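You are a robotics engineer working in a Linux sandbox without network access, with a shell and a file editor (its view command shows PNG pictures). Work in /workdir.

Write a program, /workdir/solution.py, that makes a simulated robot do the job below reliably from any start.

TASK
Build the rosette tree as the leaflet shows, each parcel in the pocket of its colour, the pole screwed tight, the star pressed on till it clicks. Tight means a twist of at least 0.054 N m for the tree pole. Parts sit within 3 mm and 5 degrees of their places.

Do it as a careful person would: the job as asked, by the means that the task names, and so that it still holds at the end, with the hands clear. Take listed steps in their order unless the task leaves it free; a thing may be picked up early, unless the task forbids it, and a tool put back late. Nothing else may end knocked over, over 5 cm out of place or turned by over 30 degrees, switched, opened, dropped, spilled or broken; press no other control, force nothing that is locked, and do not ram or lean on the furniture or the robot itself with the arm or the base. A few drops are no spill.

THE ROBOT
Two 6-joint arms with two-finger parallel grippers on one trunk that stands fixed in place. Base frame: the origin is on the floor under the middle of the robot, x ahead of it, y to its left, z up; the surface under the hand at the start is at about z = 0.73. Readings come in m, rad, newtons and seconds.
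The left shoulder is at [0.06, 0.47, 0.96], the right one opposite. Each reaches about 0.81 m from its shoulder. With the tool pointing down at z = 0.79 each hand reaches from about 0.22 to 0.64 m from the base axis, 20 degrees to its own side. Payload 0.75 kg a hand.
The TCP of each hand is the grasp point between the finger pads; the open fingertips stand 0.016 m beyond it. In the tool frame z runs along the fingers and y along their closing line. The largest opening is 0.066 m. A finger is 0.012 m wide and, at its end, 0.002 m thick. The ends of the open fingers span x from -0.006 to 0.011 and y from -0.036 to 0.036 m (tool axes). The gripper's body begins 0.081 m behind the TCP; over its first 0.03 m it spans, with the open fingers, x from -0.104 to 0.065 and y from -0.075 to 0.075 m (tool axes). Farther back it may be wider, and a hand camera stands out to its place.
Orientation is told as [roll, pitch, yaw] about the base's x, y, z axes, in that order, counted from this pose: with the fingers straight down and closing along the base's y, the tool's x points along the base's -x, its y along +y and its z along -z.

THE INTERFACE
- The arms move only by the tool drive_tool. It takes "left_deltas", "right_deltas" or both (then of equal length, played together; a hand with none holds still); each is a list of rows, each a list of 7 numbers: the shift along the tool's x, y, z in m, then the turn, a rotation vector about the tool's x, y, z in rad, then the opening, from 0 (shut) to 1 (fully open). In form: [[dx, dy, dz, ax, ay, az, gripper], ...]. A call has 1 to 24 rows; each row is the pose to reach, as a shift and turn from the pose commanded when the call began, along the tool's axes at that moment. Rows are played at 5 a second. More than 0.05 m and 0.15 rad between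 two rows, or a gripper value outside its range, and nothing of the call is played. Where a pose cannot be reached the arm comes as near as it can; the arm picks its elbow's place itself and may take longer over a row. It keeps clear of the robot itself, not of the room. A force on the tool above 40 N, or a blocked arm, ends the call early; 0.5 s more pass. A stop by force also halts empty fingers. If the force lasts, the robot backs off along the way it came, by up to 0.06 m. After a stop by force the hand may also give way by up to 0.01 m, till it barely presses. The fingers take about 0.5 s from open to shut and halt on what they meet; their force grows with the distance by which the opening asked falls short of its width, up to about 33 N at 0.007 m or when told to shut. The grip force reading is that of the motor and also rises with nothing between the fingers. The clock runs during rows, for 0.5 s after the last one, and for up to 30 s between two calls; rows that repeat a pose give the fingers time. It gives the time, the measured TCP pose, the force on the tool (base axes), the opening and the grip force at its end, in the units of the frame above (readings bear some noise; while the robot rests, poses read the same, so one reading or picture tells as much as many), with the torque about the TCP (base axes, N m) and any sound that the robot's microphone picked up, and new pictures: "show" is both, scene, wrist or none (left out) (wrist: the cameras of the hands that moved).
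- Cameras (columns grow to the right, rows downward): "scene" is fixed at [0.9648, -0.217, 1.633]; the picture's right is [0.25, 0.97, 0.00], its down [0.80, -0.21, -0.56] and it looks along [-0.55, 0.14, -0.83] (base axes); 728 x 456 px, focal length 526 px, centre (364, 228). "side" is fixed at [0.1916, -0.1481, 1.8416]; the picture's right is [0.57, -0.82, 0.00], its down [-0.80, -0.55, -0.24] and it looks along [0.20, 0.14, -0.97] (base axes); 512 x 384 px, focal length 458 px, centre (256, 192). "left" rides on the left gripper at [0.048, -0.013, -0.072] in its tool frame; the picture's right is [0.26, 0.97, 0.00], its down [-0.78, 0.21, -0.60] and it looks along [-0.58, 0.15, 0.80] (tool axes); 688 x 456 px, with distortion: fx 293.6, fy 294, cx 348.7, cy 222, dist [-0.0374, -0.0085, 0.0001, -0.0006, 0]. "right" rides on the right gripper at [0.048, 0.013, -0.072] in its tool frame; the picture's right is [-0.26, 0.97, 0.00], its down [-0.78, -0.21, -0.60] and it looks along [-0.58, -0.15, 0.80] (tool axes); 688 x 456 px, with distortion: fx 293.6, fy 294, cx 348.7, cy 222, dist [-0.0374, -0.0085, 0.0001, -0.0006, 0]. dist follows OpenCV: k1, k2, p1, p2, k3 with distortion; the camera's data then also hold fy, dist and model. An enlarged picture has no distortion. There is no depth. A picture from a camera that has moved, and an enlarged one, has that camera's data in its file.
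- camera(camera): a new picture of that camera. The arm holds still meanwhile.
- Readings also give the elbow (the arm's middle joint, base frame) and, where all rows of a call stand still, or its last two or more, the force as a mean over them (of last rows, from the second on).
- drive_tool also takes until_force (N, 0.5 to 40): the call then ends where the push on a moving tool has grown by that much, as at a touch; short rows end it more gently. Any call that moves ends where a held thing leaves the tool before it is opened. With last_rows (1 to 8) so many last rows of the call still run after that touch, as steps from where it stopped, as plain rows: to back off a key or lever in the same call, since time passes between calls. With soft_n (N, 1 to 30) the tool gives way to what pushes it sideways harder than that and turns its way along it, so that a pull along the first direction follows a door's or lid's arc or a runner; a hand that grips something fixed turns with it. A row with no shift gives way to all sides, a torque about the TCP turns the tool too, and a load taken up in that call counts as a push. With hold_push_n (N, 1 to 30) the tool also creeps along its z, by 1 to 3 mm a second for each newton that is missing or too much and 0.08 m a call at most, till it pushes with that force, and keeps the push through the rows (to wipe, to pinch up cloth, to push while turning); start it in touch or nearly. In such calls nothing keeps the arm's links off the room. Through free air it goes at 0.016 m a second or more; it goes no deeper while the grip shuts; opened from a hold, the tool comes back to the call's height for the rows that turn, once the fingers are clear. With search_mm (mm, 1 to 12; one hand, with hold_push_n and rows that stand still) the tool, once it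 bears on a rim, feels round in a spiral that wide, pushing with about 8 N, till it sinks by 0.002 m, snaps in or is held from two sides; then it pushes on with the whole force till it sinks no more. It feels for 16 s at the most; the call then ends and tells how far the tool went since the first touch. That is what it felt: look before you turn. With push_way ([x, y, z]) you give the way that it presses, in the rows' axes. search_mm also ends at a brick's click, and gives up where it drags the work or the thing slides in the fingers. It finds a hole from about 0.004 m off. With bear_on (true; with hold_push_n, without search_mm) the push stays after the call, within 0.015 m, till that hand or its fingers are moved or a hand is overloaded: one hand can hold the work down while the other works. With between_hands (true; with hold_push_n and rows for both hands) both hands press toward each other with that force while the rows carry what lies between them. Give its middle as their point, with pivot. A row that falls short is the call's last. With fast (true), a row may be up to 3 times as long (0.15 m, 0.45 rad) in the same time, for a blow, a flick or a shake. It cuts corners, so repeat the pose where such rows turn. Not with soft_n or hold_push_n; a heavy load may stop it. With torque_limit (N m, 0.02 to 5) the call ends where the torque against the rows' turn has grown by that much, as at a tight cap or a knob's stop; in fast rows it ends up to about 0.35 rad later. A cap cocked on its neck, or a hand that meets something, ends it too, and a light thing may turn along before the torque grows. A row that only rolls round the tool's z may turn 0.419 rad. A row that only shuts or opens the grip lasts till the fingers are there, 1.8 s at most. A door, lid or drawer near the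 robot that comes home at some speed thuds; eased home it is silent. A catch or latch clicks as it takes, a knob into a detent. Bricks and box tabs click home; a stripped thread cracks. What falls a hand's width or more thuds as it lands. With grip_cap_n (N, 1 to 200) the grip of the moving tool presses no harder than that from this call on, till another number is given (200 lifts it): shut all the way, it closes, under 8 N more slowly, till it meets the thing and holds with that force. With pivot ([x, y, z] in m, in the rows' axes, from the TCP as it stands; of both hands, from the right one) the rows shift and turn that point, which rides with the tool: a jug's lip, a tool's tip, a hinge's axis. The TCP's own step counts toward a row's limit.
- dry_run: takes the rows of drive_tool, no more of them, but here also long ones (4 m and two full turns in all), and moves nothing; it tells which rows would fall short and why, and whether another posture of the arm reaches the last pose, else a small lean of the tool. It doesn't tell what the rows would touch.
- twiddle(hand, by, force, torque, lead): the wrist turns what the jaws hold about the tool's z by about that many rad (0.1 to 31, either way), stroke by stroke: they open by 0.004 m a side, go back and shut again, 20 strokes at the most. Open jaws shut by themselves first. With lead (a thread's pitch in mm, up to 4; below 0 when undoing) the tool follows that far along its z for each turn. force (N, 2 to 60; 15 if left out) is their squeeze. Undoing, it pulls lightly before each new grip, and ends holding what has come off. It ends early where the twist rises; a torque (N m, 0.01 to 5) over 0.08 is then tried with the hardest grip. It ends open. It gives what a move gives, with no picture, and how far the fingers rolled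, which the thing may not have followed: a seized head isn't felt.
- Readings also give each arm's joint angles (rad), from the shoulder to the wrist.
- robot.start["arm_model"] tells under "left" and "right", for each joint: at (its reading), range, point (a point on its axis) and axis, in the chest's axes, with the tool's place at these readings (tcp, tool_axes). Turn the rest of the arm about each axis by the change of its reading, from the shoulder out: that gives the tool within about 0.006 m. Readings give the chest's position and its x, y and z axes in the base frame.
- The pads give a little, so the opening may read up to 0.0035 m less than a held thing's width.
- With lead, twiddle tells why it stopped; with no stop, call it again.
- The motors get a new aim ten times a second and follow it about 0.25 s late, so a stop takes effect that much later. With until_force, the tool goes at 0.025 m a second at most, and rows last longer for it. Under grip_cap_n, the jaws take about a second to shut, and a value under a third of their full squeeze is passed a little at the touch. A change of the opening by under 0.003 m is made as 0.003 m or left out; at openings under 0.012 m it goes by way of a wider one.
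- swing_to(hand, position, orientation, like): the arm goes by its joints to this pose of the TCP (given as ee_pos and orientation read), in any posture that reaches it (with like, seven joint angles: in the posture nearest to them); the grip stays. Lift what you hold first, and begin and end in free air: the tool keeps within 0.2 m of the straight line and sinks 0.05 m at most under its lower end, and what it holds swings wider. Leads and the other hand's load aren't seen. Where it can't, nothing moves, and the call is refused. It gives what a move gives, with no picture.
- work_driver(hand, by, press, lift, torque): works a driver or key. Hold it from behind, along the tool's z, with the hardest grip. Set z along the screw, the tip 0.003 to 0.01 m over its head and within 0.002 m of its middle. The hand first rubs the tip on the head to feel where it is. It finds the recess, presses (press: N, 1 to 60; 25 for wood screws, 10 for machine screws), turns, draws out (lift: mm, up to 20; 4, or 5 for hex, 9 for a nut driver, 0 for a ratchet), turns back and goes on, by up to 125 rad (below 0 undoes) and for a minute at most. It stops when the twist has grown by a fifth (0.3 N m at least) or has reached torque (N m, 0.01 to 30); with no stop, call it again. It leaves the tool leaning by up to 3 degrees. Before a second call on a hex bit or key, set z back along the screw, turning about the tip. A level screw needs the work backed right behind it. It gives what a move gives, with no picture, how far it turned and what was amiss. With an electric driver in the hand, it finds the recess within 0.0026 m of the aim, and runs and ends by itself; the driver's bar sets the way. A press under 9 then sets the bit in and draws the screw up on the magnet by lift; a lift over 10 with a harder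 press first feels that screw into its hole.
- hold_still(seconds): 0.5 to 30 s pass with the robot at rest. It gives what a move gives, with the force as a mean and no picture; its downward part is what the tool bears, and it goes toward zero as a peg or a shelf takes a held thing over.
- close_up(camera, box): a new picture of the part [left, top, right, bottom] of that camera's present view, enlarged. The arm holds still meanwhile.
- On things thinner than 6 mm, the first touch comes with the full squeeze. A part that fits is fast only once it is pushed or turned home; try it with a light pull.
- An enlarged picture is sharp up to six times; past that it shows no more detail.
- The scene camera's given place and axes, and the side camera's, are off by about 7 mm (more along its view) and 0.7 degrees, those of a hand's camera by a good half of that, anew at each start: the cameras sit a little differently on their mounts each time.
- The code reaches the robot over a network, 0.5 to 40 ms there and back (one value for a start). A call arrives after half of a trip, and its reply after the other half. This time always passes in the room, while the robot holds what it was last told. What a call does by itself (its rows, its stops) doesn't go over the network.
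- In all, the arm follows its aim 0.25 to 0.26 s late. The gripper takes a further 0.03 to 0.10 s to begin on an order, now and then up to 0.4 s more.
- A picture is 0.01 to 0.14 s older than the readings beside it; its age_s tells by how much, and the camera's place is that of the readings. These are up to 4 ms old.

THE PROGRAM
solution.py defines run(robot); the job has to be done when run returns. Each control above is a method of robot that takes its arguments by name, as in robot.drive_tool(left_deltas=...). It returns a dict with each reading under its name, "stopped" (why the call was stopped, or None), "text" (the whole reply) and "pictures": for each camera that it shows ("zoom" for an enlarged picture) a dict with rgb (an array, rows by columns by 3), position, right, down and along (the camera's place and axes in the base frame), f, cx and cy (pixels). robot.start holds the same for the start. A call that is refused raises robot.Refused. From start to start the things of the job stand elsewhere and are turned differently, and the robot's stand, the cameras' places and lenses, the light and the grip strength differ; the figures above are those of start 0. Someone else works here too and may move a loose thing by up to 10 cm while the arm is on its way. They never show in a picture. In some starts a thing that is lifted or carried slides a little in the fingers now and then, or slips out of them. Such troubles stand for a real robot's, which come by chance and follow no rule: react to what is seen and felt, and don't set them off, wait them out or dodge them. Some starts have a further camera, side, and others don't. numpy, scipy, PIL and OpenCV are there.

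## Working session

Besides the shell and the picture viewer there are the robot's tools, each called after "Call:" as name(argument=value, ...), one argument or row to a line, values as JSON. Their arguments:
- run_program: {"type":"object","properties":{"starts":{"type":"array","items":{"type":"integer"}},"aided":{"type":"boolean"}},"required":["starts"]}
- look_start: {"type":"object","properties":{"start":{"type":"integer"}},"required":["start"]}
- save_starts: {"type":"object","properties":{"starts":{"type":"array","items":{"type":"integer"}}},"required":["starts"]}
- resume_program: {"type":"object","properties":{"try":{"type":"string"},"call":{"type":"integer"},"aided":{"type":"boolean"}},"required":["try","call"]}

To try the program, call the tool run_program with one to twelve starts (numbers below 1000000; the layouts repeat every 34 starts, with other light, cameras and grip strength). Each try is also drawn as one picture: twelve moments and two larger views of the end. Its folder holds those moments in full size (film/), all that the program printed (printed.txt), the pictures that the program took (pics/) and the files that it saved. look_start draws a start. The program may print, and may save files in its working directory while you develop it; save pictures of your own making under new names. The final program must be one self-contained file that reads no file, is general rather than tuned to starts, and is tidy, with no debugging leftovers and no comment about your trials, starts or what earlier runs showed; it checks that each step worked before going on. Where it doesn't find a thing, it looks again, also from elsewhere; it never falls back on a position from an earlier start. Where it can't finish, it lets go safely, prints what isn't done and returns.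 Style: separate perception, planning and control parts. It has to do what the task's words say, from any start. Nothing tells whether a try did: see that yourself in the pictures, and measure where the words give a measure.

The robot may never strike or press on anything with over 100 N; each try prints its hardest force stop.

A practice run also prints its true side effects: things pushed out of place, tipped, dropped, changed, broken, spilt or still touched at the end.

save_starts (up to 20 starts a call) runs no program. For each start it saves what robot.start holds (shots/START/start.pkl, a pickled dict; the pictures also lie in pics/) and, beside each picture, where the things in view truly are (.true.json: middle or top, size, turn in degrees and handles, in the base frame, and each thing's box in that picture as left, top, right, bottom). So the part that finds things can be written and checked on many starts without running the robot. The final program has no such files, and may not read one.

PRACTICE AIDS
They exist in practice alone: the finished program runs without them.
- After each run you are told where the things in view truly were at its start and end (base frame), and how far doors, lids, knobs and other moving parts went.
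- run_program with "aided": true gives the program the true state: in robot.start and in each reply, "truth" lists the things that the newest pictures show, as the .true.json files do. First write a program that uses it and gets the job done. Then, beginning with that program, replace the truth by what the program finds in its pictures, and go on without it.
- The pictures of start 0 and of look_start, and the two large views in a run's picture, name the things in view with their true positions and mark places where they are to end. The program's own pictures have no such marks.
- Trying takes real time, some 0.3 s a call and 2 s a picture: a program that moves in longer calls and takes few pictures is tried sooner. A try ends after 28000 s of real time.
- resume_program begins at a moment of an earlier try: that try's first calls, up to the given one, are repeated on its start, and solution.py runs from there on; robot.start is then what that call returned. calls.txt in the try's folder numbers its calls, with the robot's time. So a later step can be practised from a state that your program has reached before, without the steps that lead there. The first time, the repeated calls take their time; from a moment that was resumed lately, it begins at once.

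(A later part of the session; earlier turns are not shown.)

```bash
cd /workdir && cat src/40_map* src/42_parts*
```

```text
# =============================================================================================
# Perception: colours on and over the table
# =============================================================================================

def colour_cast(views):
    """One camera's colour cast, as logarithms, from the grey mat that fills the table's middle."""
    middle = np.stack(np.meshgrid(np.linspace(0.35, 0.6, 40), np.linspace(-0.25, 0.1, 60), MAT), -1)[:, :, 0]
    colours = []
    for view in views:
        pixels = view.project(middle)
        colours.append(sample(view.rgb, pixels)[sample(clear_share(view), pixels) > 127])
    colours = np.log(np.concatenate(colours) + 6.0)
    return np.median(colours - colours[:, 1:2], 0).astype(np.float32)


def margins(view, screens):
    """How far each pixel is from the picture's border and from some screens."""
    clear = np.pad(np.ones((view.size[1] - 2, view.size[0] - 2), np.uint8), 1)
    for solid, pose in screens:
        quads = pose.apply(solid.quads)
        ahead = ((quads - view.pose.p) @ view.pose.R[:, 2] > 0.005).all(1)
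        for quad in view.project(quads[ahead]):
            cv2.fillConvexPoly(clear, quad.astype(np.int32), 0)
    return cv2.distanceTransform(clear, cv2.DIST_L2, 3)


def clear_share(view, screens=()):
    """An image that fades from 255 to 0 towards the picture's border and towards what screens it."""
    return np.uint8(255 * np.clip((margins(view, [*view.screens, *screens]) - 4) / 40, 0, 1) ** 2)


def kernel(radius, inner=-1):
    """Offsets, as complex numbers, and weights that average over a disc or a ring of cells."""
    steps = np.arange(-int(radius), int(radius) + 1)
    offsets = steps[:, None] + 1j * steps
    within = (abs(offsets) <= radius) & (abs(offsets) > inner)
    return offsets, (within / within.sum()).astype(np.float32)


def mean_within(image, radius, inner=-1):
    return cv2.filter2D(image, -1, kernel(radius, inner)[1])


def closed(share):
    """A share of some colour with narrow gaps, such as ribbons, filled in."""
    return cv2.morphologyEx(share, cv2.MORPH_CLOSE, np.ones((7, 7)))


def logarithms(view, grey):
    """A picture's colours as logarithms, counted from those of the mat."""
    return cv2.LUT(view.rgb, np.float32(np.log(np.arange(256) + 6)[None, :, None] - grey))


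class Colours:
    """An image of such logarithms. `tint` has red over green as its real and blue over green as its imaginary part."""

    TINTS = {"red": 0.8 + 0.08j, "blue": -0.27 + 0.46j, "green": -0.6 - 0.3j, "gold": 0.27 - 0.9j,
             "brown": 0.31 - 0.28j, "wood": 0.15 - 0.21j, "cream": 0.11 - 0.2j}
    SHADES = {"brown": (-0.3, -0.7), "cream": (-0.65, -0.45)}

    def __init__(self, image):
        red, green, blue = np.moveaxis(image, -1, 0)
        self.light, self.tint = (red + green + blue) / 3, red - green + 1j * (blue - green)

    def share(self, colour):
        """How much of each cell has a colour; some of those begin at one brightness and are full at another."""
        relative = self.tint / np.complex64(self.TINTS[colour])
        begin, full = self.SHADES.get(colour, (-10, -9))
        shade = np.clip((self.light - begin) / (full - begin), 0, 1)
        return shade * np.clip(relative.real, 0, 1) * np.exp(-(np.angle(relative) / 0.45) ** 2)


class TopView(Colours):
    """Many pictures merged into one map, a millimetre to the cell, that is sharp at one height."""

    CORNER, SHAPE, COARSE = np.array([0.14, -0.70]), (720, 1280), 8

    def __init__(self, layers, height):
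        """Each layer is a view with its clear share and the logarithm of the mat's colour in it."""
        rows, columns = (np.arange(0, n, self.COARSE) + (self.COARSE - 1) / 2 for n in self.SHAPE)
        xy = self.place(np.stack(np.meshgrid(rows, columns, indexing="ij"), -1))
        points = np.concatenate([xy, np.full(xy.shape[:2] + (1,), height)], -1)
        colours, total = np.zeros(self.SHAPE + (3,), np.float32), np.full(self.SHAPE, 1e-4, np.float32)
        for view, clear, grey in layers:
            rays = points - view.pose.p
            distance = np.linalg.norm(rays, axis=2)
            pixels = self.fine(view.project(points))
            weight = sample(clear, pixels) * self.fine((rays[..., 2] / distance) ** 6 / distance ** 3 / 255)
            colours += sample(logarithms(view, grey), pixels) * weight[..., None]
            total += weight
        super().__init__(colours / total[..., None])
        self.seen = total > 0.01

    def fine(self, grid):
        return cv2.resize(grid.astype(np.float32), self.SHAPE[::-1])

    @classmethod
    def place(cls, cell):
        return cls.CORNER + np.asarray(cell) / 1000

    @classmethod
    def cell(cls, place):
        return np.round((np.asarray(place)[..., :2] - cls.CORNER) * 1000).astype(int)

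    def holes(self):
        """How much each cell looks like the dark bore of a light hub."""
        return np.clip(mean_within(self.light, 10, 7) - mean_within(self.light, 4), 0, 0.4)

    def rim(self, place, radius):
        """How much the colour changes across most of a circle."""
        angles = np.arange(180).reshape(18, 10) * np.pi / 90
        circle = np.stack([np.sin(angles), np.cos(angles)], -1)
        layers = self.light / 3, self.tint.real.copy(), self.tint.imag.copy()
        inner, outer = (np.array([sample(layer, self.cell(place)[::-1] + (1000 * radius + offset) * circle).mean(1)
                                  for layer in layers]) for offset in (-6, 6))
        return np.median(np.linalg.norm(inner - outer, axis=0))

    def spokes(self, radius, inner):
        """How well the brightness in a ring round each cell runs in straight lines to that cell."""
        light = cv2.GaussianBlur(self.light, (0, 0), 0.8)
        slope = (cv2.Sobel(light, -1, 0, 1) + 1j * cv2.Sobel(light, -1, 1, 0)) ** 2
        grain = cv2.GaussianBlur(np.dstack([slope.real, slope.imag, abs(slope)]), (0, 0), 1.5)
        offsets, weights = kernel(radius, inner)
        across = -np.exp(2j * np.angle(offsets)) * weights
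        return sum(cv2.filter2D(grain[..., k] / (grain[..., 2] + 0.004), -1, part.astype(np.float32))
                   for k, part in enumerate((across.real, across.imag)))


class Hull:
    """For each cell of the space over the table, the share of the pictures that show a colour there."""

    CORNER, CELL, CLIMBERS = np.array([0.2, -0.58, 0.72]), 0.0035, 4000

    def __init__(self, layers, colour, known, top):
        """The colour of some `known` things, each a solid with its pose, does not count."""
        shape = 160, 330, int((top - self.CORNER[2]) / self.CELL)
        points = self.CORNER + self.CELL * np.moveaxis(np.indices(shape), 0, -1).reshape(shape[0], -1, 3)
        votes, total = 0, 1
        for view, _, grey in layers:
            share = closed(Colours(logarithms(view, grey)).share(colour) * (margins(view, known) > 3))
            pixels = view.project(points)
            weight = sample(clear_share(view), pixels) / np.float32(255)
            votes, total = votes + weight * sample(share, pixels), total + weight
        self.votes = (votes / total).reshape(shape)

    def at(self, points):
        cells = np.moveaxis(points - self.CORNER, -1, 0) / self.CELL
        return map_coordinates(self.votes, cells, order=1, mode="nearest")

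    def likely_poses(self, solid, rotations, room, rng):
        """Free poses in which the colour ends at a solid's upright walls: by places, each with its score, best first.

        Many of them climb there by random steps, from places that stand out and from about some rotations.
        """
        points, normals = solid.scatter(120, rng)
        middle, extent = points.mean(0), np.ptp(points, axis=0).max() / 2
        shells = points - middle + np.array([-0.003, 0.004])[:, None, None] * normals

        def score(turns, places):
            back = turns.inv().as_matrix()
            inner, outer = self.at(shells[:, None] @ back + places[:, None])
            return np.average(inner - outer, axis=1, weights=(1.001 - (back[..., 2] @ normals.T) ** 2) ** 2)

        odds = np.maximum(self.votes - uniform_filter(self.votes, 9), 0).ravel().astype(float) ** 3
        cells = np.unravel_index(rng.choice(len(odds), 8 * self.CLIMBERS, p=odds / odds.sum()), self.votes.shape)
        places = self.CORNER + self.CELL * np.transpose(cells)
        places = places[room.distances(places).min(0) > 0.003][:self.CLIMBERS]
        tilts = Rotation.from_rotvec(rng.normal(size=places.shape) * [1, 1, 0] * min(0.3, 0.01 / extent))
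        turns = tilts * Rotation.from_matrix(rng.choice(rotations, len(places)))
        scores = score(turns, places)
        for step in np.geomspace(0.012, 0.0007, 50):
            shifts, swings = rng.normal(size=(2, *places.shape)) * step * rng.random((2, len(places), 1))
            tried = Rotation.from_rotvec(swings / max(extent, 0.04)) * turns, places + shifts
            better = (new := score(*tried)) > scores
            turns[better], places[better], scores[better] = tried[0][better], tried[1][better], new[better]
        order = np.argsort(-scores)
        order = order[room.distances(places[order]).min(0) > 0.005]
        while len(order):
            near = np.linalg.norm(places[order] - places[order[0]], axis=1) < 0.015
            yield scores[order[0]], [Pose(turns[k].as_matrix(), places[k]) @ Pose(None, -middle) for k in order[near]]
            order = order[~near]
# =============================================================================================
# The parts and where they are believed to be
# =============================================================================================

def block(half_x, half_y, low, high, corner=0):
    """A box with rounded upright edges, from millimetres: its middle, half sizes and corner radius."""
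    return Pose(None, [0, 0, (low + high) / 2000]), np.array([half_x, half_y, (high - low) / 2]) / 1000, corner / 1000


def drum(radius, low, high):
    return block(radius, radius, low, high, radius)


def turned_rests(rotation, height, period):
    return [(rot_z(a) @ rotation, height) for a in np.arange(0, period - 0.01, np.pi / 12)]


class Grasp:
    """The tool's pose in a part's frame, with a point between the pads on the part's axis.

    Lengths are given in millimetres. The closing fingers turn a `skew` away, which leaves the grasp
    `firm`. A grasp that is not `exact` only serves to shift a part.
    """

    def __init__(self, cost, width, lean, pad, height, turn=Pose(), skew=0, exact=True):
        R = tool_axes(0, lean)
        self.pose = Pose(rot_z(skew)) @ turn @ Pose(R, (UP * height - R @ [pad[0], 1, pad[1]]) / 1000)
        self.cost, self.width, self.lean = cost + 5 * abs(skew), width * (1 + 0.7 * abs(skew)) / 1000, lean
        self.firm = Grasp(cost, width, lean, pad, height) if skew else self
        self.exact = exact and not skew


LEAN_COSTS = {0.92: 0, 0.78: 0, 0.65: 0.3, 1.05: 0.5, 1.25: 1, 1.5: 1, 0.5: 0.5, 0.3: 0.5, 0.1: 0.7,
              -0.15: 1, -0.45: 2, -0.7: 3, -0.85: 3}


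def tip_grasps(depth):
    return [Grasp(cost, 22, lean, (3.5 + 3 * math.sin(lean), 12.3), -depth) for lean, cost in LEAN_COSTS.items()]


class Part:
    """A loose part, with the pose in which it is believed to be and how far that may be off.

    middle:   the point on its axis that is seen as its middle from above
    rests:    its usual ways to lie on a level surface, each a rotation and the height of the middle
    falls:    its further ways to lie after a fall
    wobble:   how far it may tilt from those
    turns:    in how many ways round its axis it looks the same
    blocks:   the room that it takes
    height:   by how much it makes the tree grow
    tip:      the point that meets its seat, or the pole, first
    squeeze:  the grip that it bears, in newtons
    slimmest: the least opening of fingers that hold it
    sight:    the radius round the fingertips that a close picture of it takes in
    strides:  how far ahead of it the hand goes, step by step, between two looks as it enters the pole
    entered:  how deep the pole has to be in it before it can be slid down
    shows_tilt: whether the holding hand's camera can tell how it has tipped between the fingers
    sure:     the share of its outline that a close picture has to show
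    tippings: the angles by which it may have tipped over its foot's edge
    """

    wobble, turns, size, sight, shows_tilt, sure, falls, tippings = 0.004, 24, "", 0.02, True, 0.52, [], [0.3]
    strides, entered, slimmest = (0.003, 0.0055, 0.008), 0.0048, 0.013

    def __init__(self, colour):
        self.colour, self.name = colour, f"{self.size} {colour} {self.kind}".strip()
        self.pose, self.spread, self.placed = None, None, False

    @property
    def centre(self):
        return self.pose.apply([0, 0, self.middle])

    @property
    def tip(self):
        return -self.height * UP

    @property
    def coloured(self):
        """The shape by whose colour it stands out."""
        return self.solid

    def gripped(self, width, phase=None):
        """Its shape between fingers at some width; with its pleats, if it has any and their phase is given."""
        return self.solid

    def blocks_at(self, pose):
        return [(pose, shape) for shape in self.blocks]

    def alike(self, pose):
        return [pose @ Pose(rot_z(2 * np.pi * k / self.turns)) for k in range(self.turns)]

    def tipped(self, pose):
        return [pose @ Pose().turned(rot_exp(angle * np.cross(UP, way)), self.tip + self.radius * way)
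                for angle in self.tippings for way in map(level, np.arange(8) * np.pi / 4)]


class Parcel(Part):
    kind, solid, blocks, turns, sure = "parcel", PARCEL, [block(13, 13, -24, 0)], 4, 0.62
    radius, middle, height, squeeze, sight = 0.013, -0.012, 0.024, 8, 0.028
    rests, falls = turned_rests(np.eye(3), 0.012, np.pi / 2), turned_rests(rot_y(np.pi / 2), 0.013, 2 * np.pi)
    grasps = [Grasp(cost + more, 26, lean, (4, pad), -depth, skew=skew)
              for lean, cost in {0.35: 0, 0.6: 0.3, 0.1: 0.5, 0.8: 1, 0.95: 1.5, 1.2: 2, -0.25: 1.5, -0.55: 3}.items()
              for pad, depth, more in [(10, 6, 0), (10, 2, 1), (17, 9, 3)]
              for skew in (0, -0.15, 0.15, -0.3, 0.3, -0.5, 0.5)]
    grasps += [Grasp(7, 37, lean, (4, 10), -6, Pose(rot_z(np.pi / 4))) for lean in (0.35, 0.6, 0.7, 0.8, 0.95, 1.2)]


class Pole(Part):
    kind, solid, blocks, wobble, shows_tilt = "pole", POLE, [drum(5, -236.5, 0)], 0.04, False
    radius, middle, height, squeeze, sight = 0.005, -0.22, POLE_LENGTH, 15, 0.13
    falls = turned_rests(rot_y(np.pi / 2), 0.005, 2 * np.pi)
    rests, tip, tippings, slimmest = [(np.eye(3), 0.017)], -(POLE_LENGTH + STUD_LENGTH) * UP, [0.04, 0.08], 0.004
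    grasps = [Grasp(cost + more, 14, lean, (3.5, 6), -depth)
              for lean, cost in [(1.4, 0), (1.2, 1)] for depth, more in [(105, 0), (60, 1)]]
    twin_grasps = [[Grasp(cost, 14, lean, (3.5, pad), -depth)
                    for lean, pad, cost in [(1.4, 6, 0), (1.75, 7, 1), (1.6, 11, 3), (1.8, 11, 3)]]
                   for depth in (25, 105)]


class Trunk(Part):
    kind, solid, blocks = "trunk", TRUNK, [drum(13, -50, 0)]
    radius, middle, height, squeeze, sight = 0.013, -0.025, 0.05, 14, 0.045
    rests, falls = [(np.eye(3), 0.025)], turned_rests(rot_y(np.pi / 2), 0.013, 2 * np.pi)
    grasps = [Grasp(cost, 26, lean, (3.5, 8), -10) for lean, cost in LEAN_COSTS.items()]


class Bead(Part):
    kind, solid, blocks = "bead", BEAD, [drum(11, -10, 0)]
    radius, middle, height, squeeze = 0.010, -0.005, 0.01, 18
    rests, falls = [(np.eye(3), 0.005)], turned_rests(rot_y(np.pi / 2), 0.011, np.pi)
    grasps = tip_grasps(4.5)


class Rosette(Part):
    kind, middle, height, squeeze, shows_tilt = "rosette", -0.017, 0.015, 1, False
    grasps, strides, entered = tip_grasps(5.8), (0.003,), 0.0105

    def __init__(self, rank):
        radius, foot = 68 - 7.2 * rank, 24 - 0.6 * rank
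        self.pleats, self.sure = (radius, 24.6 - 0.75 * rank, 27 - 3 * rank // 2), [0.38, 0.29][rank % 2]
        self.size = ["giant", "huge", "large", "medium", "small", "little", "tiny"][rank]
        self.solid, self.blocks = rosette_solid(radius, foot), [drum(11, -15, 0), drum(radius, -foot, -11)]
        self.radius, self.rests = radius / 1000, [(np.eye(3), foot / 1000 + self.middle)]
        super().__init__(["green", "cream"][rank % 2])

    @property
    def coloured(self):
        radius, foot, _ = self.pleats
        return Solid(lathe([(radius, -foot), (radius, 5.4 - foot)], ["card"]))

    def gripped(self, width, phase=None):
        solid = self.solid if phase is None else pleated_solid(*self.pleats, phase)
        return solid.squashed(np.interp(width, [0.015, 0.018, 0.021], [0.75, 0.905, 0.95]))


class Star(Part):
    kind, solid, turns, wobble, tip, coloured = "star", STAR, 2, 0.1, np.zeros(3), Solid(STAR.lofts[1])
    blocks = [drum(10, 0, 16), block(4, 15, 6, 28), block(4, 8, 28, 52)]
    radius, middle, height, squeeze, sight = 0.013, 0.008, 0.0135, 14, 0.042
    rests, falls = turned_rests(rot_y(np.pi / 2 + 0.14), 0.0108, 2 * np.pi), turned_rests(np.eye(3), 0.008, np.pi)
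    grasps = [Grasp(cost + more + abs(spin), 29, lean, (3, 9), height,
                    Pose().turned(rot_exp([spin, 0, 0]), UP * 0.027), exact=not spin)
              for lean, cost in {1.4: 0, 1.57: 0.3, 1.15: 1, -1.4: 1, -1.57: 1.3, -1.15: 2}.items()
              for height, more in [(14, 0), (19, 0.5)] for spin in (0, 0.8 * np.pi, -0.8 * np.pi)]


class Scene:
    """The workplace: the mat's corners, the leaflet, base, cup and small posts, and the parts in order.

    `refuted` lists the places at which a close look did not find a part.
    """

    def __init__(self):
        self.mat = self.leaflet = self.base = self.cup = None
        self.posts, self.refuted, self.pole = [], [], Pole("wood")
        self.parts = [Parcel(colour) for colour in ("blue", "red") * 2] + [self.pole, Trunk("brown")]
        for rank in range(7):
            self.parts += [Rosette(rank), Bead("red") if rank < 6 else Star("gold")]

    @property
    def mat_top(self):
        return self.base.p[2] - BASE_HEIGHT

    def loose(self):
        return [part for part in self.parts if not part.placed]

    def due(self):
        """The loose parts that are like the one to be placed next."""
        wanted = self.parts[len(self.parts) - len(self.loose())]
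        return [part for part in self.loose() if part.name == wanted.name]

    def move_base(self, pose):
        """Corrects the base's pose, and with it those of all that has been put on it."""
        for part in self.parts:
            if part.placed:
                part.pose = pose @ self.base.inverse() @ part.pose
        self.base = pose

    def beyond_mat(self, point):
        """How far a point lies outside the mat, and the way out across the nearest edge."""
        outside = np.r_[self.mat[0] - point[:2], point[:2] - self.mat[1]]
        return outside.max(), level([np.pi, -np.pi / 2, 0, np.pi / 2][outside.argmax()])

    def resting_poses(self, part, xy, rests):
        """The poses in which a part can rest at a place, flat or leaning on the mat's edge, with their spreads."""
        (beyond, out), step, slack = self.beyond_mat(xy), MAT - TABLE, 0.004
        floor = BASE_HEIGHT * (np.abs(self.base.inverse().apply([*xy, MAT])[:2]).max() < 0.06)
        tilts = np.linspace(1.0, math.asin(min(0.8, step / (2 * part.radius))), 100)
        for rotation, height in rests:
            ways = [(floor, 0.0)] * int(beyond < slack) + [(-step, 0.0)] * int(beyond > part.radius - slack)
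            overhangs = step / np.tan(tilts) - part.radius * np.cos(tilts) + height * np.sin(tilts)
            if -slack < beyond < overhangs[-1] + slack:
                leaning = np.interp(beyond + slack * np.array([-1, 0, 1]), np.maximum.accumulate(overhangs), tilts)
                ways += [(part.radius * math.sin(tilt) - step, tilt) for tilt in leaning]
            for foot, tilt in ways:
                R, wobble = rot_exp(np.cross(UP, out) * tilt) @ rotation, part.wobble + tilt ** 2 / 2
                yield (Pose(R, np.r_[xy, self.mat_top + foot + height * math.cos(tilt)] - R[:, 2] * part.middle),
                       [0.006, 0.006, 0.003, wobble, wobble, 0.3])

    def cocked_poses(self, part):
        """The poses, with their spreads, in which a part may have stuck on the pole's top."""
        top, tilts = self.pole.pose, [0 * UP] + [angle * level(k * np.pi / 4) for angle in (0.2, 0.4) for k in range(8)]
        return [(top @ Pose(rot_exp(tilt), -depth * UP) @ Pose(None, -part.tip), [0.004] * 3 + [0.1] * 3)
                for tilt in tilts for depth in (0.007, 0.003, 0.011)]

    def rival_poses(self, part):
        """Other poses, with their spreads, that a part may have about its believed place."""
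        if self.pole.placed and np.linalg.norm(part.pose.apply(part.tip) - self.pole.pose.p) < 0.018:
            return self.cocked_poses(part)
        spread = np.maximum(part.spread, [0.003] * 3 + [0.06] * 3)
        rivals = [(pose, spread) for pose in [part.pose, *part.tipped(part.pose)]]
        rivals += self.resting_poses(part, part.centre[:2], part.rests + part.falls)
        return [(pose.shifted(rise * UP), spread) for pose, spread in rivals for rise in (0, -0.005, 0.005)]

    def seat(self, part):
        """The pose in which a part that is due belongs. The far pockets are filled first, while the way is free."""
        if part.kind == "parcel":
            pockets = [self.base @ Pose(None, floor + UP * part.height)
                       for colour, floor in POCKETS if colour == part.colour]
            filled = sum(other.placed for other in self.parts if other.name == part.name)
            return sorted(pockets, key=lambda pocket: -pocket.p[0])[filled]
        grown = sum(other.height for other in self.parts[self.parts.index(self.pole) + 1:] if other.placed)
        height = {"pole": POLE_LENGTH, "star": POLE_LENGTH - part.height}.get(part.kind, grown + part.height)
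        return self.base @ Pose(None, UP * height)

    def doubts(self, place):
        """How often a close look has not found a part at about some place."""
        return sum(np.linalg.norm(place[:2] - refuted) <= 0.015 for refuted in self.refuted)

    def screens(self):
        """The tall things that hide others."""
        return [(LEAFLET, self.leaflet)] + [(part.solid, part.pose) for part in self.parts if part.placed]

    def others(self, but=None):
        """All the parts that may hide one of them."""
        return [(part.solid, part.pose) for part in self.parts if part.pose and part is not but]

    def ground(self):
        """The table, the mat and the deck on which the robot's arms stand, as blocks with their frames."""
        half = (self.mat[1] - self.mat[0]) * 500
        return [(Pose(None, [0.6, 0, self.mat_top + TABLE - MAT]), block(1000, 1500, -200, 0)),
                (Pose(None, np.r_[self.mat.mean(0), self.mat_top]), block(*half, -200, 0)),
                (Pose(None, [-0.11, 0, 0.845]), block(300, 1000, -300, 0))]

    def tree(self):
        """The base in its fence and what has been put on it."""
        return [(self.base, block(*size)) for size in [(60, 60, -30, 0), (70, 28, -30, -10), (28, 70, -30, -10)]] + [
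            shape for part in self.parts if part.placed for shape in part.blocks_at(part.pose)]

    def things(self, but=None):
        """All else that stands on the table."""
        fixed = [(self.leaflet @ Pose(None, [0.05, 0, 0]), block(50, 218, 0, 335))]
        fixed += [(post, drum(4, -20, 0)) for post in self.posts] + [(self.cup, drum(15, -32, 0))] * bool(self.cup)
        lying = [part for part in self.loose() if part.pose and part is not but]
        return fixed + [shape for part in lying for shape in part.blocks_at(part.pose)]
```

```bash
cd /workdir && cat src/60_crew.py src/52_sights.py
```

```text
# =============================================================================================
# Control: getting about, looking, taking and letting go
# =============================================================================================

class Crew:
    """Both arms in the scene. `taken` is the run by which the last part was picked up."""

    def __init__(self, robot):
        self.arms = {side: Arm(robot, side) for side in ("left", "right")}
        self.arms["left"].mate, self.arms["right"].mate = self.arms["right"], self.arms["left"]
        self.scene = Scene()
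        self.planner = Planner(self.scene, list(self.arms.values()))
        self.casts, self.surveys, self.taken = {}, 0, None

    @property
    def holder(self):
        return next((arm for arm in self.arms.values() if arm.part), None)

    def travel(self, arm, goal):
        """Swings to some joint angles by a free route; a load is kept well over the table."""
        if goal is None:
            raise Trouble(f"a pose is out of the {arm.side} arm's reach")
        brink = self.scene.mat[0, 0] + 0.08 if arm.part else -np.inf
        for stop in route(Figure(arm, arm.width, loaded=True), self.planner.room(arm), arm.q, goal, brink):
            start = arm.q
            count = int(np.abs((stop - start) * [1, 1, 1, 0.5, 0.5, 0.3]).max()) + 1
            for k in range(1, count + 1):
                arm.swing(start + (stop - start) * k / count)

    def park(self, arm):
        parked = posture(arm, *PARKED)
        if np.abs(arm.q - parked).max() > 0.1:
            self.travel(arm, parked)

    def watch(self, arm, stops, point, radius):
        """Close pictures of a place from each of some postures."""
        views = []
        for q in stops:
            self.travel(arm, q)
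            views.append(arm.look(point, radius))
            arm.visits.append(arm.pose.p)
        return views

    # ----- surveys

    def first_survey(self):
        """Looks the table over, calibrates the arms from the pictures and finds everything."""
        scene, views = self.scene, []
        self.surveys += 1
        for arm in self.arms.values():
            arm.swing(posture(arm, *PARKED))
        for arm in self.arms.values():
            for q in survey_postures(arm, self.surveys - 1):
                arm.swing(q)
                views.append(arm.look())
            arm.swing(posture(arm, *PARKED))
        scene.leaflet = find_leaflet(calibrate(self.arms, views))
        self.casts = {side: colour_cast([view for view in views if view.side == side]) for side in self.arms}
        finder = Finder(scene, views, self.casts, self.surveys)
        scene.mat, scene.base = finder.find_mat(), finder.find_base()
        finder.find_parts(scene.parts)
        scene.posts = finder.find_posts()

    def survey(self, parts):
        """Looks the table over again for some parts."""
        views = []
        self.surveys += 1
        for arm in self.arms.values():
            self.park(arm)
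        for arm in self.arms.values():
            arm.grip(FULL_OPENING)
            for q in survey_postures(arm, self.surveys - 1):
                if self.planner.room(arm).clearance(Figure(arm, arm.width).at(q)) > 0.02:
                    self.travel(arm, q)
                    views.append(arm.look())
            self.park(arm)
        Finder(self.scene, views, self.casts, self.surveys).find_parts(parts)

    # ----- taking and letting go

    def check_lying(self, part, views, reach):
        """Brings a lying part's pose up to date from close pictures."""
        screens = [*self.scene.others(part), (BASE, self.scene.base)]
        fit = gauge_lying(part, views, self.scene.rival_poses(part), reach, screens)
        if fit.support < part.sure:
            self.scene.refuted.append(part.centre[:2])
            part.pose = None
            raise Missing(f"the {part.name} is not where it was seen")
        part.pose, part.spread = min(part.alike(fit.pose), key=lambda pose: pose.gap(part.pose)[1]), fit.spread

    def check_held(self, arm, radius=0.02):
        """Brings the held part's pose in the hand up to date; gives the picture."""
        part = arm.part
        view = arm.look(arm.pose.apply(PADS), max(radius, part.sight))
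        fit = gauge_held(part, view, arm.pose @ arm.hold, self.scene.others(part))
        if fit.support < 0.9 * part.sure:
            raise Askew(f"the {part.name} does not sit well in the hand")
        arm.hold = arm.pose.inverse() @ fit.pose
        return view

    def take(self, part, run):
        """Picks a part up, looking at it closely on the way."""
        arm, grasp, way_in = run.arm, run.grasp.pose, run.poses[0].p - run.poses[-1].p
        part.pose = planned = run.poses[-1] @ grasp.inverse()

        def confirm(views, reach, slack):
            self.check_lying(part, views, reach)
            shift, turn = planned.gap(part.pose)
            if shift > slack or turn > 0.25:
                raise Trouble(f"the {part.name} has shifted")

        self.park(arm.mate)
        arm.grip(run.opening)
        tools = poses_around(run.poses[0], (0, 20, 40), (-35, 0, 35), (-20, 0, 20))
        targets, seen_at = [(part.solid, planned)], run.poses[-1].apply(PADS)
        room, screens = self.planner.room(arm), self.scene.others(part)
        stops = vantages(arm, room, tools, run.joints[0], targets, screens, run.poses[-1])
        views = self.watch(arm, stops, seen_at, part.sight + 0.015)
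        confirm(views, 0.01, 0.008)
        self.travel(arm, arm.links.inverse((part.pose @ grasp).shifted(way_in), arm.q))
        arm.line((part.pose @ grasp).shifted(way_in / 5), pace=0.6)
        arm.nudge((part.pose @ grasp).shifted(way_in / 10))
        confirm(views + [arm.look(seen_at, part.sight + 0.004)], 0.004, 0.012)
        arm.home_in(part.pose @ grasp, lead=way_in / 20, tolerance=0.001)
        arm.relax()
        miss = arm.pose.inverse() @ part.pose @ grasp
        if np.linalg.norm(miss.p) > 0.007:
            raise Trouble(f"the fingers do not get round the {part.name}")
        self.taken = run._replace(poses=[(part.pose @ grasp).shifted(way_in), part.pose @ grasp])
        arm.grip(run.grasp.width + 0.006, rows=2)
        arm.grip(0, rows=7, grip_cap_n=part.squeeze)
        arm.part, arm.hold, part.pose = part, Pose(miss.R, miss.p * [1, 0, 1]) @ run.grasp.firm.pose.inverse(), None
        arm.check_load()
        arm.line(arm.pose.shifted(UP * HOVER), pace=0.6)

    def let_go(self, arm, opening, way_out):
        """Opens the fingers and draws them off; gives a close picture of the part left behind."""
        part, seen_at = arm.part, arm.pose.apply(PADS)
        arm.relax()
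        part.pose, arm.part = arm.pose @ arm.hold, None
        arm.grip(opening, rows=4)
        arm.line(arm.pose.shifted(way_out), pace=0.6)
        return arm.look(seen_at, part.sight + 0.01)

    def put_down(self, arm, spot=None):
        """Lays the held part on a spot, on free mat, or else where it came from, however it has slid in the hand."""
        part = arm.part
        spots = [spot] if spot else itertools.islice(self.planner.spots(part), 40 * (part.kind != "pole"))
        run = cheapest(self.planner.take(arm, part, self.taken.grasp.firm, spot) for spot in spots) or self.taken
        tool = run.poses[-1]
        lying, points = tool @ run.grasp.firm.pose.inverse(), part.solid.quads.reshape(-1, 3)
        self.travel(arm, arm.links.inverse(tool.shifted(HOVER * UP), run.joints[-1]))
        with contextlib.suppress(Askew):
            self.check_held(arm)
        held = tool @ arm.hold
        drop = lying.apply(points)[:, 2].min() - held.apply(points)[:, 2].min()
        tool = tool.shifted(np.r_[(lying.apply(part.tip) - held.apply(part.tip))[:2], drop])
        arm.line(tool.shifted(0.01 * UP), pace=0.6)
        arm.home_in(tool.shifted(0.001 * UP), tolerance=0.0015)
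        view = self.let_go(arm, run.opening, run.poses[0].p - run.poses[-1].p)
        part.pose, part.spread = lying, [0.006, 0.006, 0.003, part.wobble, part.wobble, 0.3]
        self.check_lying(part, [view], 0.01)

    def get_clear(self, arm):
        """Draws a hand back from whatever it is close to. What is well on the pole is let go."""
        part, pole = arm.part, self.scene.pole
        if part and pole.placed:
            x, y, z = pole.pose.inverse().apply((arm.pose @ arm.hold).apply(part.tip))
            if z < -0.018 and math.hypot(x, y) < 0.01:
                arm.part = None
        if self.planner.room(arm).clearance(Figure(arm, arm.width, loaded=True).at(arm.q)) < 0.01:
            if arm.opening == 0 and not arm.part:
                arm.grip(min(arm.width + WIDE_GAP, FULL_OPENING))
            with contextlib.suppress(Trouble):
                arm.line(arm.pose.shifted(0.03 * UP) if arm.part else backed_off(arm.pose), pace=0.5)
# =============================================================================================
# Planning: where to look from
# =============================================================================================

SURVEY = [(0.30, 0.42, 1.02, 0.0, -0.25), (0.42, 0.54, 0.98, -0.2, 0.0), (0.54, 0.42, 1.06, 0.1, 0.0),
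          (0.42, 0.42, 0.98, 0.5, 0.0), (0.42, 0.30, 0.92, 1.1, 0.3), (0.35, 0.25, 0.87, 0.6, 0.2),
          (0.23, 0.30, 0.98, 0.0, -0.3), (0.33, 0.22, 0.98, 0.2, -0.2), (0.28, 0.00, 0.93, 0.9, 0.1),
          (0.36, 0.05, 0.95, 0.1, 0.15), (0.40, 0.12, 0.90, 0.9, 0.6), (0.40, 0.20, 1.02, 0.2, 0.8),
          (0.50, 0.20, 1.07, 0.3, 0.1), (0.50, 0.10, 1.07, 0.7, 0.4), (0.58, 0.32, 1.07, 0.4, 0.15)]
PARKED = (0.25, 0.5, 1.1, 0.0, 0.3)


def posture(arm, x, outward, z, inward, lean):
    """An arm's joints for a pose that is given for either side alike."""
    side = np.sign(arm.links.shoulder[1])
    return arm.links.inverse(Pose(tool_axes(-side * inward, lean), [x, side * outward, z]))


def survey_postures(arm, count):
    """The postures of an arm's survey; they are different ones each time."""
    change = np.array([0.025, 0.04, 0.02, 0.25, 0.1]) * np.sin(count * np.array([2.0, 1.3, 0.5, 4.4, 3.6]))
    postures = [posture(arm, *(stop + change)) for stop in SURVEY]
    return [q for q in postures if q is not None and arm.links.within_limits(q)]


def poses_around(tool, backs, sides, ups):
    """A tool's pose, shifted by millimetres away from where its camera looks, sideways and up."""
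    side = tool.R[:, 1]
    axes = np.array([np.cross(UP, side), side, UP]) / 1000
    return [tool.shifted(np.array(shift) @ axes) for shift in itertools.product(backs, sides, ups)]


def poses_facing(arm, point, leans=(0.45, 0.75, 1.0)):
    """Tool poses that point at a place from some way off, on an arm's side of it."""
    headings = math.atan2(*(point - arm.links.shoulder)[1::-1]) + np.linspace(-1.25, 1.25, 11)
    return [backed_off(Pose(tool_axes(heading, lean), point), distance)
            for heading, lean, distance in itertools.product(headings, leans, (0.07, 0.12, 0.18, 0.25, 0.32))]


def insight(arm, tool, targets, screens):
    """What a picture taken at a tool pose would tell about the targets' place, as an information matrix."""
    camera, screens = arm.camera_at(tool), [*screens, (fingers(arm.width), tool)]
    outlines = [pose.apply(solid.outline(pose.inverse().apply(camera.pose.p), 0.003)[0]) for solid, pose in targets]
    shown = np.prod([in_sight(camera, points, screens, 15).sum() / max(len(points), 10) for points in outlines])
    ray = np.concatenate(outlines).mean(0) - camera.pose.p
    return shown ** (3 / len(targets)) * (np.eye(3) - np.outer(unit(ray), unit(ray))) / (np.linalg.norm(ray) + 0.2) ** 2


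def vantages(arm, room, tools, near, targets, screens, last=None):
    """The joints for the two tool poses that together show some targets, each a solid with its pose, best.

    With a `last` pose from which it will be seen in any case, only one more is chosen, which is `near` if none is free.
    Places that have been tried again and again are shunned.
    """
    figure, options = Figure(arm, arm.width), []
    for tool in tools:
        q = arm.links.inverse(tool, near)
        if q is not None and arm.links.within_limits(q) and (cost := posture_cost(arm.links, q[None])) < 6:
            told = insight(arm, tool, targets, screens)
            if np.trace(told) > 0.8 and room.clearance(figure.at(q)) > 0.01:
                visits = sum(math.exp(-(np.linalg.norm(tool.p - place) / 0.08) ** 2) for place in arm.visits)
                options.append((told / (1 + cost + 3 * max(0, visits - 1.2)), [q]))
    if last:
        pairs = itertools.product(options, [(insight(arm, last, targets, screens), [])])
    else:
        pairs = itertools.combinations(options, 2)
    best = max(pairs, key=lambda pair: np.linalg.eigvalsh(pair[0][0] + pair[1][0])[0], default=None)
    if not best and not last:
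        raise Trouble(f"the {arm.side} arm finds no place to look from")
    return best[0][1] + best[1][1] if best else [near]
```

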